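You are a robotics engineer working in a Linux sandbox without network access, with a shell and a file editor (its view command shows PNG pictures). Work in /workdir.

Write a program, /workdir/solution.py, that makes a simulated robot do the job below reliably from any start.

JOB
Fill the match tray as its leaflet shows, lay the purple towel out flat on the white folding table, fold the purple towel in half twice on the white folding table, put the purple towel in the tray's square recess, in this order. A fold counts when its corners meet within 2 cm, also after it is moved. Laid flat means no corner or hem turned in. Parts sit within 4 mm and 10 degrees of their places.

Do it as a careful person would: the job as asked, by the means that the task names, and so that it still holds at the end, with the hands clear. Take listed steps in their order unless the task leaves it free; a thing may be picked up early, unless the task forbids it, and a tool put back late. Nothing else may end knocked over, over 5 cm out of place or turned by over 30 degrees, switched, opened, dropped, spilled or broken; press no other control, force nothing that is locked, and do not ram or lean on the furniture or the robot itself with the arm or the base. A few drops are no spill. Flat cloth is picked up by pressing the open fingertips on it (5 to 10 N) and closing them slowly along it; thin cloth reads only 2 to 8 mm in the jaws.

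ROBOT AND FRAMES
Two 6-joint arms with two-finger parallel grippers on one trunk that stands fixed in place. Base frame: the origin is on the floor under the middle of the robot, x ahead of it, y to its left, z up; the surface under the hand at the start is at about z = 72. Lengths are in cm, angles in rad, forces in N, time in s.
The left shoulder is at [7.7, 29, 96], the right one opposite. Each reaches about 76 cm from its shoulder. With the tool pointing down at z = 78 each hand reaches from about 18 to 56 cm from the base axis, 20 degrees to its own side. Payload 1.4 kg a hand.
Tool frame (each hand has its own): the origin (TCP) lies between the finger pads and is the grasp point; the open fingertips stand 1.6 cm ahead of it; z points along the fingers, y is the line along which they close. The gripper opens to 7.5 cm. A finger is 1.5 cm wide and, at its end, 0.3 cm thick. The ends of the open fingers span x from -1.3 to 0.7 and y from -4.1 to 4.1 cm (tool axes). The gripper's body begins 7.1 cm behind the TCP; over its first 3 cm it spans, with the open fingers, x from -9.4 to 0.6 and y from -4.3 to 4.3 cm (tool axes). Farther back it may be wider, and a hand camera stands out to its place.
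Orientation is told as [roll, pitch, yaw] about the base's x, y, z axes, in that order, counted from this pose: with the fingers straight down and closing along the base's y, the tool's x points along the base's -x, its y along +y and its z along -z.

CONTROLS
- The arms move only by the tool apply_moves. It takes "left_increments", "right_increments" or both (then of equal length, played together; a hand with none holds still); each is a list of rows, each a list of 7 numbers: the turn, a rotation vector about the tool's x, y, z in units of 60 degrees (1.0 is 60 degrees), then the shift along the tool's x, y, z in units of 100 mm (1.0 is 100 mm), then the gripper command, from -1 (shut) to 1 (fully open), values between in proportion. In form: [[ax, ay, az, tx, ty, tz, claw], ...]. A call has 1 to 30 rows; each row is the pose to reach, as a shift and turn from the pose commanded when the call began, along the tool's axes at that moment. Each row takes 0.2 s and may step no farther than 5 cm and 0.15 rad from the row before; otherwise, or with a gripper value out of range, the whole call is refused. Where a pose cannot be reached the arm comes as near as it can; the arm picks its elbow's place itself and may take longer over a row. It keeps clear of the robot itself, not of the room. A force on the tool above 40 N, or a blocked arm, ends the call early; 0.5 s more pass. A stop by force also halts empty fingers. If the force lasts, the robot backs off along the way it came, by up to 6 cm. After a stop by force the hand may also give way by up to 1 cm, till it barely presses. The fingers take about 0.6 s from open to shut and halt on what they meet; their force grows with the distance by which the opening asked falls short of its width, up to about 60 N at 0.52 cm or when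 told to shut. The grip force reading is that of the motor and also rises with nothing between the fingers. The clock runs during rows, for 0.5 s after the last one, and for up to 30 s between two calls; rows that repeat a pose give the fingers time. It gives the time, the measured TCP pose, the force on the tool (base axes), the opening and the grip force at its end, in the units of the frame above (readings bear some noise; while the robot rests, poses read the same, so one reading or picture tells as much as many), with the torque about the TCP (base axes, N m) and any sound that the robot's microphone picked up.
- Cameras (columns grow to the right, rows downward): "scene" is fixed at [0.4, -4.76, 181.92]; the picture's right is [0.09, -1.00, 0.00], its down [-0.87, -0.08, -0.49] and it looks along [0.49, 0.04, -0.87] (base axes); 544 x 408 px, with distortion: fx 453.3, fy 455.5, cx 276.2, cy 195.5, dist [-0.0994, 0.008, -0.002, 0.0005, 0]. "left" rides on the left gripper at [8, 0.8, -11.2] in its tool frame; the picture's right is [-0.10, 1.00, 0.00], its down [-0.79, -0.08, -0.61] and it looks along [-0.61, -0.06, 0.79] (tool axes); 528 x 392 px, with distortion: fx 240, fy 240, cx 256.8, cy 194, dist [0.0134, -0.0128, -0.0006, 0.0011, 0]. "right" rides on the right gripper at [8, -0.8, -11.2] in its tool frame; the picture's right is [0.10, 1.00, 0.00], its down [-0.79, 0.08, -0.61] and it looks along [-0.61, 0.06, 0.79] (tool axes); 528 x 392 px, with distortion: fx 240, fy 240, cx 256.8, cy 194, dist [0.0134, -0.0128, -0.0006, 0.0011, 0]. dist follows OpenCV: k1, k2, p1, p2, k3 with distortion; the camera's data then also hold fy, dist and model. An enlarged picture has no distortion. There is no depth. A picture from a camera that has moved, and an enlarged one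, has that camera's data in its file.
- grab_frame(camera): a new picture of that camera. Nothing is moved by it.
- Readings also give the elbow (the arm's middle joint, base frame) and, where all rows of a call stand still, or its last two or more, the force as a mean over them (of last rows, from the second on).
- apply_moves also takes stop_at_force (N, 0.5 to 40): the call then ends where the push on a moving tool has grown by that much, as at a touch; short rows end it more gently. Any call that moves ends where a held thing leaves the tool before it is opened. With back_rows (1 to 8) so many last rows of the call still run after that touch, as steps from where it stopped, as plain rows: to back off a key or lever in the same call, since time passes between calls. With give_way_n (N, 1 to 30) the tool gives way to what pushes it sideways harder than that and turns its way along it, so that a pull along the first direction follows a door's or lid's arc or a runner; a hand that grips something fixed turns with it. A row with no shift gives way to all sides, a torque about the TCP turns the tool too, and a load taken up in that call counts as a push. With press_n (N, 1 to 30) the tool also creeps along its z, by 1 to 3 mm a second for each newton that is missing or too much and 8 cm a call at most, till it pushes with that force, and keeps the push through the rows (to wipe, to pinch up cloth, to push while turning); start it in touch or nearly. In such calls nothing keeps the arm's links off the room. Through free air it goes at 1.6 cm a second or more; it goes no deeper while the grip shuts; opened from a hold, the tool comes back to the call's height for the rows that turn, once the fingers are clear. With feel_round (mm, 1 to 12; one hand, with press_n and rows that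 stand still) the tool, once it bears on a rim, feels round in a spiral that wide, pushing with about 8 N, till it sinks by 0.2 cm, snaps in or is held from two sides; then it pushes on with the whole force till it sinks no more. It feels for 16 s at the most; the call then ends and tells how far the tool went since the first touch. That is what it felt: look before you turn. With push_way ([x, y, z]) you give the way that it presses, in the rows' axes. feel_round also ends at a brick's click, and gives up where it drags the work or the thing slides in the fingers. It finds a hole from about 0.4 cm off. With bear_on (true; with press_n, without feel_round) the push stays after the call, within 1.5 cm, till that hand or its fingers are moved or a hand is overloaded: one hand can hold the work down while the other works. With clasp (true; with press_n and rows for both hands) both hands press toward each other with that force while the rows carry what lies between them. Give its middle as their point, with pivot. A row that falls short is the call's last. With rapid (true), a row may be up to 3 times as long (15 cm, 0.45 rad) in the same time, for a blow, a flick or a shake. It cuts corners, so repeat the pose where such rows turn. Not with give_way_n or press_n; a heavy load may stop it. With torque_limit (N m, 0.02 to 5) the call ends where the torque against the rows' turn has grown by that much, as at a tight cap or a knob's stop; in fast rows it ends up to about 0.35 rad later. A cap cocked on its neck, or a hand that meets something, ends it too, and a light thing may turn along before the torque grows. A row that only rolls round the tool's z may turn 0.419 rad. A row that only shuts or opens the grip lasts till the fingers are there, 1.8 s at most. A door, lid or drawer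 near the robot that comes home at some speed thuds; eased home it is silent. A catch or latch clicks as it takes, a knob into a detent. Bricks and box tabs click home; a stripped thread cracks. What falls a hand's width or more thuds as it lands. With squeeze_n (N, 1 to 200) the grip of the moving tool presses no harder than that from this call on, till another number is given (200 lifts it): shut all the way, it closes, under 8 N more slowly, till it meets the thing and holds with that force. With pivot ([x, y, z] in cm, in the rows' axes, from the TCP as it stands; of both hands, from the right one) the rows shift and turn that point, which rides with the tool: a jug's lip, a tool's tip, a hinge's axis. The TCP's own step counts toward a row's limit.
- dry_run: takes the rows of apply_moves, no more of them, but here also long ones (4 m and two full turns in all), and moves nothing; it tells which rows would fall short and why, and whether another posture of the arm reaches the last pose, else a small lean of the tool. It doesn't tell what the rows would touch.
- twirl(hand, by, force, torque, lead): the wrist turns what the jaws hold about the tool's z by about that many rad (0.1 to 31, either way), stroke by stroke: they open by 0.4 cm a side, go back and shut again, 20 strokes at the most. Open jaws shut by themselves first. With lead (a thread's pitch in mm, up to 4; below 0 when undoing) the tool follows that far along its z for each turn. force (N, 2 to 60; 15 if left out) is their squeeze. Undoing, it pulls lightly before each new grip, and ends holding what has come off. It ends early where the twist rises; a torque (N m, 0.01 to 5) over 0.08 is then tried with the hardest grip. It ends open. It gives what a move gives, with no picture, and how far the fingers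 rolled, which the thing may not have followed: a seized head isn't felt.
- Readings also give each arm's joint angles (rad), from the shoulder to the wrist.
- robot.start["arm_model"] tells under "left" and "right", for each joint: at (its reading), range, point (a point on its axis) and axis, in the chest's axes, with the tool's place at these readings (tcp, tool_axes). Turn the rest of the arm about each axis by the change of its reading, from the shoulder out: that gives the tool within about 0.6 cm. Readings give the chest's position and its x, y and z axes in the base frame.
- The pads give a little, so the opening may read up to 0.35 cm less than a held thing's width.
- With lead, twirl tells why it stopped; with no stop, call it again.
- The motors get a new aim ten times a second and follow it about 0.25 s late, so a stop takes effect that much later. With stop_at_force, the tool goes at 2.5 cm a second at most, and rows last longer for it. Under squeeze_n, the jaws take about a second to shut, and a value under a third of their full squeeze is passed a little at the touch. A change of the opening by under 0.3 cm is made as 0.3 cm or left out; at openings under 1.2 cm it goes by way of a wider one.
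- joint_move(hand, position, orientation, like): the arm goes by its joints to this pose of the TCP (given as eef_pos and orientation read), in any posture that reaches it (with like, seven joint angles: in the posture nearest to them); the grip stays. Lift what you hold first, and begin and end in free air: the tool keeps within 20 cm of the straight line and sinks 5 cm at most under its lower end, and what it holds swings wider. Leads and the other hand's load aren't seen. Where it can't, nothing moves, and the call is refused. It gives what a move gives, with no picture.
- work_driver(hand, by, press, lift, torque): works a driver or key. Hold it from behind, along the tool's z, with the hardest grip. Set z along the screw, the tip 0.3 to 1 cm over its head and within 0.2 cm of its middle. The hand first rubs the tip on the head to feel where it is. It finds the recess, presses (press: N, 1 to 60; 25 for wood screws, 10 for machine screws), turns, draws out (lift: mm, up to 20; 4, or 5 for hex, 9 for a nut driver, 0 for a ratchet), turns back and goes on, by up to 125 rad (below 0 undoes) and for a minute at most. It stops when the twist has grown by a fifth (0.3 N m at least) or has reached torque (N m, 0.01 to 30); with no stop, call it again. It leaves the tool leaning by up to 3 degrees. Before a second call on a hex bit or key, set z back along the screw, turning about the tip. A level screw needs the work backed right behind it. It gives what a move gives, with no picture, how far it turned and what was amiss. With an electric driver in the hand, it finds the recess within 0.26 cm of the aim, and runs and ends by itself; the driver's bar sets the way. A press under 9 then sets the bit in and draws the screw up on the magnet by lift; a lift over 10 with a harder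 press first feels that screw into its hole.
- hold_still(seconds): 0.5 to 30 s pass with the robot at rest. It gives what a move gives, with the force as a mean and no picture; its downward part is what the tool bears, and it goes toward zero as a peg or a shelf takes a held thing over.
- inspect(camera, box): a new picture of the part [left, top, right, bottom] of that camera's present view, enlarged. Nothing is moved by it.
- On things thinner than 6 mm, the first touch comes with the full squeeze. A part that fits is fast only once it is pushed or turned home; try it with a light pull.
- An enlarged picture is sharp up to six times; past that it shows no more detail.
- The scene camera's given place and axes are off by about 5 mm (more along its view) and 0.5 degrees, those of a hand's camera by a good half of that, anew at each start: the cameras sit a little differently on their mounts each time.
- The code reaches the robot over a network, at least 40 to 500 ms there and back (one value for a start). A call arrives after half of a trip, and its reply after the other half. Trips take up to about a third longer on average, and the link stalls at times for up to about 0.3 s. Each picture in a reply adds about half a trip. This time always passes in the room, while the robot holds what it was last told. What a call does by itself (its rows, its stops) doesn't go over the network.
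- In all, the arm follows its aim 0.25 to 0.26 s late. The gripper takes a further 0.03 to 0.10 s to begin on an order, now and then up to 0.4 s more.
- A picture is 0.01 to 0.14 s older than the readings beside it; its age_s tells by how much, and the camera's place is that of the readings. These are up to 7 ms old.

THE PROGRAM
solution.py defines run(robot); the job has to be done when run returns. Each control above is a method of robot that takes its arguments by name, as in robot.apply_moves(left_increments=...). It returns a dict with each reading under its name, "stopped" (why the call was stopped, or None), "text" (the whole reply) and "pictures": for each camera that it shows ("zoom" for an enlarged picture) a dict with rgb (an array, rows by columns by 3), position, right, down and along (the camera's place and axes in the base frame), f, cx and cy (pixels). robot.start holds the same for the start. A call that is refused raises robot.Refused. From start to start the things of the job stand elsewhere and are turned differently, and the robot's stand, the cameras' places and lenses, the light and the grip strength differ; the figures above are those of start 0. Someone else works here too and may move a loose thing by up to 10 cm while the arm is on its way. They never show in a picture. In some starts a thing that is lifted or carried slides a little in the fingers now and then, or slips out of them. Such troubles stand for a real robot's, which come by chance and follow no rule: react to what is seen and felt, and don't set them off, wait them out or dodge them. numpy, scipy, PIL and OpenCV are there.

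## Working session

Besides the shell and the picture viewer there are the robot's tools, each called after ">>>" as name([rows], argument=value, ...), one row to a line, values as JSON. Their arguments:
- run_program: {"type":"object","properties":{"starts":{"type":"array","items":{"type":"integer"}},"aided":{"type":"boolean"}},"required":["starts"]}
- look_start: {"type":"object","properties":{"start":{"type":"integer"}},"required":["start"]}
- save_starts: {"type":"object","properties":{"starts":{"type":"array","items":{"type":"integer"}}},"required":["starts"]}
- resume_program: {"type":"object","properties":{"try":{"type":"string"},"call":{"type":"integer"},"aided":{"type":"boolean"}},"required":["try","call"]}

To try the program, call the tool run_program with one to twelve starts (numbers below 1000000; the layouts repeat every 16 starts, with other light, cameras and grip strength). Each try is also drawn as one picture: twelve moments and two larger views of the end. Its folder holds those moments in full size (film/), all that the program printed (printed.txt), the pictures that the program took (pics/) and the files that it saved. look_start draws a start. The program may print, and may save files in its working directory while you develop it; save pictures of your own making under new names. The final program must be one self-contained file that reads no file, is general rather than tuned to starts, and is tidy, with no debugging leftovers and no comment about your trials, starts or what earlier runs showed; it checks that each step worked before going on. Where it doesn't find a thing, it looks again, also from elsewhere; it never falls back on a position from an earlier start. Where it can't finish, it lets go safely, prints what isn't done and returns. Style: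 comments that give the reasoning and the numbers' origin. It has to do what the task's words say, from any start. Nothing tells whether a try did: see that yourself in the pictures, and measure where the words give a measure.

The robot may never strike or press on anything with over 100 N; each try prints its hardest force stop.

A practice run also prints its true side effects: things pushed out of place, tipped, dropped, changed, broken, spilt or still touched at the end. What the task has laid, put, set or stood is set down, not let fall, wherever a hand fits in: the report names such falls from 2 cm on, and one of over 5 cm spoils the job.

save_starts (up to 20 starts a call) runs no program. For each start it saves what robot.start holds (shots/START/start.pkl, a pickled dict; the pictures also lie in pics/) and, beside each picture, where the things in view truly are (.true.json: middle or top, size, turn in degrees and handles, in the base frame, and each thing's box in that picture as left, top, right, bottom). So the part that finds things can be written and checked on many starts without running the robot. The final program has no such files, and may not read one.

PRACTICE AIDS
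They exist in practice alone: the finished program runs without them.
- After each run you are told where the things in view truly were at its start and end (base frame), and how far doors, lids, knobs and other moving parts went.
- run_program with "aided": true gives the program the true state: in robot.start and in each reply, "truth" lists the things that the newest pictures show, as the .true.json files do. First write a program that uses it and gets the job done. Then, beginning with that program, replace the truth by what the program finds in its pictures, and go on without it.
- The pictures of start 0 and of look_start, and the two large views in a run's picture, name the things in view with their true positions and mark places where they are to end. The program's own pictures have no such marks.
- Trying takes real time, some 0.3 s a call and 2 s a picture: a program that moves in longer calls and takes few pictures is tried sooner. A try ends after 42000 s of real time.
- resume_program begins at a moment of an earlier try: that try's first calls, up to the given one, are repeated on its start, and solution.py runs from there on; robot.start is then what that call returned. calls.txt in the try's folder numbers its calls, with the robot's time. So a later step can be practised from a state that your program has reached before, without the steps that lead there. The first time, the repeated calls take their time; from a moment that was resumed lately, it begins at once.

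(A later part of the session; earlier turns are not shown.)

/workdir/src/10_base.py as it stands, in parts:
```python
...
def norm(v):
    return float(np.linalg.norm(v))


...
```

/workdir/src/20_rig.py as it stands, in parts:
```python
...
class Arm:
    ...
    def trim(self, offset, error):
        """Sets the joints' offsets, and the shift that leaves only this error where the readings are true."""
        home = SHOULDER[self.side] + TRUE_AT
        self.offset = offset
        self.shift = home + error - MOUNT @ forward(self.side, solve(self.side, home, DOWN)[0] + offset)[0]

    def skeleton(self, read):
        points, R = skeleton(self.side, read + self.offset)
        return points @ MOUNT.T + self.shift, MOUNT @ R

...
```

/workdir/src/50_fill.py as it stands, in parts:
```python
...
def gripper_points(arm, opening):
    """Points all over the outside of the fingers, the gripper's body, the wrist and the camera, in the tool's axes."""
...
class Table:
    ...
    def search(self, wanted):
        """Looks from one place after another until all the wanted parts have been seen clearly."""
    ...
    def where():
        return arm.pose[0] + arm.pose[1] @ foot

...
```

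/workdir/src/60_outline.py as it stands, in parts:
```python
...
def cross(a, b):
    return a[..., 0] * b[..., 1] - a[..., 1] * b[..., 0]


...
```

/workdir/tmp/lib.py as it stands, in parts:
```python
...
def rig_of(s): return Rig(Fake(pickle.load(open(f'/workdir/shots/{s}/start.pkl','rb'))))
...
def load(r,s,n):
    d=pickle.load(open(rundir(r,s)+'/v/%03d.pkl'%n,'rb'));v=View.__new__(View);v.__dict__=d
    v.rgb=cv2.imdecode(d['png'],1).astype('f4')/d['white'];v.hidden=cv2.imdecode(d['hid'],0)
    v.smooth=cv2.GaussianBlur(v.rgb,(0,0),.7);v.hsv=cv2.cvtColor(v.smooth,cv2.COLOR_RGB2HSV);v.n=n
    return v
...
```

>>> run_program(starts=[4,12], aided=true)

```text
start 4: the program ran to its end; ended at 21 s after 72 calls; force stops 0; side effects: none; picture: runs/014_start4/film.png
truly, at the start (base frame, cm): red match ball middle [26.0, -6.0, 75.8], turned -90.0 degrees; yellow match ball middle [34.0, -6.0, 75.8], turned -90.0 degrees; white match ball middle [44.7, -11.8, 75.1], turned -9.0 degrees; blue match chalk middle [25.7, 9.4, 73.3], turned -170.0 degrees; green match chalk middle [26.9, 4.0, 73.3], turned 47.0 degrees; sand shot timer middle [36.0, 4.0, 74.5], turned 8.0 degrees; capped tip pick middle [25.6, -13.5, 74.1], turned -20.0 degrees; round tip shaper middle [34.4, -12.9, 73.5], turned -36.0 degrees; purple towel middle [58.7, -4.6, 73.8], its own corners [[51.8, -5.5, 72.4], [57.3, -12.7, 72.4], [62.6, -12.3, 72.3], [63.9, 9.1, 72.7]], 41% lying open; white folding table top [54.0, 30.0, 72.0], turned -90.0 degrees; tray's square recess top [33.0, -29.9, 72.4], turned -90.0 degrees; black ball rest middle [34.0, -6.0, 72.6], turned -90.0 degrees; wooden match tray middle [39.5, -29.9, 72.9], turned -90.0 degrees
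truly, at the end (base frame, cm): red match ball middle [26.0, -6.0, 75.8], turned -90.0 degrees; yellow match ball middle [34.0, -6.0, 75.8], turned -90.0 degrees; white match ball middle [44.7, -11.8, 75.1], turned -9.0 degrees; blue match chalk middle [25.7, 9.4, 73.3], turned -170.0 degrees; green match chalk middle [26.9, 4.0, 73.3], turned 47.0 degrees; sand shot timer middle [36.0, 4.0, 74.5], turned 8.0 degrees; capped tip pick middle [25.6, -13.5, 74.1], turned -20.0 degrees; round tip shaper middle [34.4, -12.9, 73.5], turned -36.0 degrees; purple towel middle [58.7, -4.6, 73.8], its own corners [[51.8, -5.5, 72.4], [57.3, -12.7, 72.4], [62.6, -12.3, 72.3], [63.9, 9.1, 72.7]], 41% lying open; white folding table top [54.0, 30.0, 72.0], turned -90.0 degrees; tray's square recess top [33.0, -29.9, 72.4], turned -90.0 degrees; black ball rest middle [34.0, -6.0, 72.6], turned -90.0 degrees; wooden match tray middle [39.5, -29.9, 72.9], turned -90.0 degrees

start 12: the program ran to its end; ended at 11 s after 72 calls; force stops 0; side effects: none; picture: runs/014_start12/film.png
truly, at the start (base frame, cm): red match ball middle [19.7, -15.6, 75.8], turned -89.0 degrees; yellow match ball middle [36.2, -4.8, 75.1], turned -25.0 degrees; white match ball middle [44.0, -18.5, 75.1], turned -142.0 degrees; blue match chalk middle [45.8, -25.3, 73.3], turned 113.0 degrees; green match chalk middle [26.3, -23.4, 73.3], turned -165.0 degrees; sand shot timer middle [31.3, -22.9, 74.5], turned 16.0 degrees; capped tip pick middle [24.4, 0.0, 74.1], turned -43.0 degrees; round tip shaper middle [54.4, -26.1, 73.5], turned -79.0 degrees; purple towel middle [53.2, -11.8, 74.0], its own corners [[47.9, -12.4, 72.4], [52.5, -21.3, 72.5], [57.7, -19.5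, 72.3], [57.6, -0.7, 72.8]], 36% lying open; white folding table top [49.0, 20.0, 72.0], turned -90.0 degrees; tray's square recess top [28.0, -39.9, 72.4], turned -90.0 degrees; wooden match tray middle [34.5, -39.9, 72.9], turned -90.0 degrees; black ball rest middle [27.7, -15.5, 72.6], turned -89.0 degrees; match tray leaflet middle [74.1, -30.6, 85.3], turned -89.0 degrees
truly, at the end (base frame, cm): red match ball middle [19.7, -15.6, 75.8], turned -89.0 degrees; yellow match ball middle [36.2, -4.8, 75.1], turned -25.0 degrees; white match ball middle [44.0, -18.5, 75.1], turned -142.0 degrees; blue match chalk middle [45.8, -25.3, 73.3], turned 113.0 degrees; green match chalk middle [26.3, -23.4, 73.3], turned -165.0 degrees; sand shot timer middle [31.3, -22.9, 74.5], turned 16.0 degrees; capped tip pick middle [24.4, 0.0, 74.1], turned -43.0 degrees; round tip shaper middle [54.4, -26.1, 73.5], turned -79.0 degrees; purple towel middle [53.2, -11.8, 74.0], its own corners [[47.9, -12.4, 72.4], [52.5, -21.3, 72.5], [57.7, -19.5, 72.3], [57.6, -0.7, 72.8]], 36% lying open; white folding table top [49.0, 20.0, 72.0], turned -90.0 degrees; tray's square recess top [28.0, -39.9, 72.4], turned -90.0 degrees; wooden match tray middle [34.5, -39.9, 72.9], turned -90.0 degrees; black ball rest middle [27.7, -15.5, 72.6], turned -89.0 degrees; match tray leaflet middle [74.1, -30.6, 85.3], turned -89.0 degrees
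```

```bash
cd /workdir && python3 - <<'EOF'
import pickle,collections,re
d=pickle.load(open('runs/014_start4/dry.pkl','rb'))+pickle.load(open('runs/014_start12/dry.pkl','rb'))
print(d[0][4].keys())
for x in d[:4]: print(x[4]['text'][:700],'\n')
print(collections.Counter(re.sub(r'[-\d.]+','#',x[4]['text'])[:90] for x in d).most_common(6))
EOF
```

```text
dict_keys(['stopped', 'text', 'right hand would fall short', 'truth'])
right hand would fall short: row 22 (row 22: the arm would meet the other arm; short by 0.4 cm and 0.0 rad; another posture of the arm reaches the last pose) 

every row is in reach 

every row is in reach 

every row is in reach 

[('every row is in reach', 118), ('left hand would fall short: row # (row #: the arm would meet the other arm; short by # cm ', 15), ('right hand would fall short: row # (row #: the arm would meet the other arm; short by # cm', 7)]
```

```bash
cd /workdir && cat > tmp/a9.py <<'EOF'
exec(open('/workdir/tmp/lib.py').read())
import re
MOUNT=np.eye(3)
d=pickle.load(open('runs/014_start4/dry.pkl','rb'))+pickle.load(open('runs/014_start12/dry.pkl','rb'))
rig=rig_of(4);L,Rr=rig.arms.values()
for a in (L,Rr): a.trim(np.zeros(6),0.);a.shift=a.shift*0
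spans=np.linspace(36,9,28)
def gap(poses):
    clouds=[]
    for arm,(p,R) in poses.items():
        joints=arm.skeleton(arm.joints(p,R)[0])[0]
        clouds.append(np.r_[np.linspace(joints[1],joints[2],6),joints[3:4],p+gripper_points(arm,3.0)@R.T])
    radii=np.where(np.arange(len(clouds[0]))<7,5.0,0.0)
    D=cdist(*clouds)-radii-radii[:,None];i=np.unravel_index(D.argmin(),D.shape)
    return D.min(),i
ok=[];bad=[]
for mid,way,RL,RR,r in d:
    g=[gap({L:(mid+s/2*way,RL),Rr:(mid-s/2*way,RR)}) for s in spans]
    if 'every' in r['text']: ok.append(round(min(x[0] for x in g),1))
    else:
        k=int(re.search(r'rows? (\d+)',r['text'])[1])-2
        bad.append((k,round(spans[k]),round(g[k][0],1),tuple(map(int,g[k][1])),re.findall(r'short by ([\d.]+)',r['text'])[:2]))
print(sorted(map(float,ok)))
for b in sorted(bad,key=lambda b:b[2]): print(b)
EOF
python3 tmp/a9.py
```

```text
[-8.5, -8.1, -8.1, -7.1, -6.8, -6.8, -6.0, -6.0, -5.8, -5.6, -5.3, -5.2, -5.1, -4.9, -4.8, -4.5, -4.3, -3.9, -3.8, -3.5, -3.3, -3.0, -3.0, -2.9, -2.8, -2.7, -2.6, -2.4, -2.3, -2.2, -2.1, -2.1, -2.0, -2.0, -1.9, -1.8, -1.8, -1.7, -1.6, -1.6, -1.5, -1.4, -1.4, -1.3, -1.0, -1.0, -0.9, -0.7, -0.7, -0.6, -0.6, -0.6, -0.5, -0.5, -0.4, -0.4, -0.3, -0.3, -0.3, -0.2, -0.1, 0.0, 0.1, 0.1, 0.1, 0.1, 0.1, 0.2, 0.2, 0.2, 0.2, 0.2, 0.2, 0.2, 0.2, 0.2, 0.2, 0.2, 0.2, 0.2, 0.2, 0.3, 0.3, 0.3, 0.3, 0.3, 0.3, 0.3, 0.3, 0.3, 0.3, 0.3, 0.3, 0.4, 0.4, 0.4, 0.4, 0.4, 0.4, 0.4, 0.5, 0.5, 0.5, 0.5, 0.5, 0.5, 0.6, 0.6, 0.6, 0.7, 0.7, 0.8, 1.0, 1.0, 1.0, 1.1, 1.4, 1.4]
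(27, 9, np.float64(-1.6), (6, 236), ['0.4'])
(24, 12, np.float64(-1.2), (6, 232), ['0.3'])
(22, 14, np.float64(0.1), (6, 236), ['0.5'])
(20, 16, np.float64(0.2), (303, 163), ['0.4'])
(26, 10, np.float64(0.3), (163, 245), ['0.3'])
(24, 12, np.float64(0.3), (195, 146), ['0.4'])
(23, 13, np.float64(0.4), (235, 204), ['0.5'])
(26, 10, np.float64(0.4), (270, 196), ['0.4'])
(24, 12, np.float64(0.5), (235, 256), ['0.4'])
(24, 12, np.float64(0.5), (173, 138), ['0.5'])
(24, 12, np.float64(0.6), (248, 238), ['0.5'])
(17, 19, np.float64(0.6), (305, 245), ['0.5'])
(22, 14, np.float64(0.7), (227, 255), ['0.5'])
(20, 16, np.float64(0.8), (305, 264), ['0.5'])
(15, 21, np.float64(0.9), (138, 311), ['0.4'])
(19, 17, np.float64(1.7), (228, 303), ['0.4'])
(15, 21, np.float64(2.0), (114, 311), ['0.5'])
(20, 16, np.float64(2.1), (6, 6), ['0.5'])
(20, 16, np.float64(2.2), (235, 275), ['0.4'])
(23, 13, np.float64(2.5), (268, 276), ['0.4'])
(14, 22, np.float64(2.8), (308, 309), ['0.4'])
(19, 17, np.float64(3.0), (6, 235), ['0.4'])
```

```bash
cd /workdir && cat > tmp/fo.py <<'EOF'
# fo.py RUN starts: corner offsets after each fold / stow, in the towel's axes (ahead,left), relative to the bottom near-right corner
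import sys,re,numpy as np
np.set_printoptions(precision=1,suppress=True,linewidth=200,floatmode='fixed',sign=' ')
for s in sys.argv[2:]:
    L=open(f'/workdir/runs/{sys.argv[1]}_start{s}/dev.txt').read().split('\n');last=None;n=0;pend=False
    for i,l in enumerate(L):
        if '] fold True' in l: pend=True;n+=1
        if 'TRUE open' in l or 'CORNERS' in l:
            o=np.array(eval(re.search(r'(\[\[.*\]\])',l)[1]));op=float(l.split('open')[1].split()[0])
            if op>0.93:
                m=o.mean(0);e=[o[1]-o[0],o[2]-o[1]];a=max([k*x for x in e for k in(1,-1)],key=lambda x:x[0]);a=a/np.linalg.norm(a);lf=np.cross([0,0,1],a);A=np.array([a,lf,[0,0,1]])
                idx={(i,j):int((o@(i*a+j*lf)).argmax()) for i in(1,-1) for j in(1,-1)};order=[idx[-1,-1],idx[1,-1],idx[1,1],idx[-1,1]];n=0;o0=o
            elif pend or 'CORNERS' in l:
                p=(o[order]-[0,0,72.3])@A.T
                if n==1: print(s,'fold1 R',p[1]-p[0],'L',p[2]-p[3],'moved',((o-o0)[order]@A.T)[[0,3],:2].ravel())
                else: print(s,'  fold2' if pend else '  later',*(q-p[0]*[1,1,0] for q in p),'max %.2f'%max(np.hypot(*(x-y)[:2]) for x in p for y in p))
            pend=False
EOF
python3 tmp/fo.py 011 0 1 7 20 21 28
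```

```text
0 fold1 R [ 7.2 -2.2  0.0] L [ 0.4 -3.9  0.2] moved [ 1.0 -0.5  0.2 -0.2]
1 fold1 R [ 1.3  0.3  1.5] L [ 0.5 -0.7  0.7] moved [ 0.7  0.1  0.6  0.1]
1   fold2 [ 0.0  0.0  0.8] [ 0.7  0.0  1.5] [ 1.1 -0.1  2.0] [ 0.2  1.1  2.4] max 1.59
7 fold1 R [ 1.9 -0.3  2.2] L [-0.5 -1.3  0.8] moved [ 1.4  0.1  0.3 -0.2]
7   fold2 [ 0.0  0.0  0.0] [ 1.4 -0.8  0.9] [-0.3 -0.3  1.6] [ 0.0  0.3  2.3] max 1.84
20 fold1 R [ 11.6   0.4   2.4] L [ 9.1  0.0  1.4] moved [ 0.5  0.1  0.4 -0.0]
20   fold2 [ 0.0  0.0  0.0] [10.8 -1.0  1.8] [10.6 -1.3  2.5] [ 0.8  0.7  0.8] max 10.87
20 fold1 R [ 2.0  0.6  0.3] L [ 2.6  0.1  0.4] moved [ 0.7 -0.2  0.0 -0.1]
20   fold2 [ 0.0  0.0  0.5] [ 2.1  0.5  0.7] [ 2.6 -1.4  1.4] [-0.3  0.4  1.0] max 3.44
21 fold1 R [ 2.6  0.0  0.4] L [ 1.4 -0.6  1.0] moved [ 1.2  0.1  1.9  0.3]
21   fold2 [ 0.0  0.0  0.4] [ 2.7 -0.2  0.7] [ 0.4 -0.3  0.9] [-2.0  1.4  0.5] max 4.98
28 fold1 R [ 2.2 -0.2  1.0] L [ 1.1 -1.3  0.7] moved [ 1.0 -0.0  0.4 -0.1]
28   fold2 [ 0.0  0.0  0.0] [ 2.0 -0.2  0.8] [ 0.2  0.5  0.5] [-1.0  1.5  1.3] max 3.40
```

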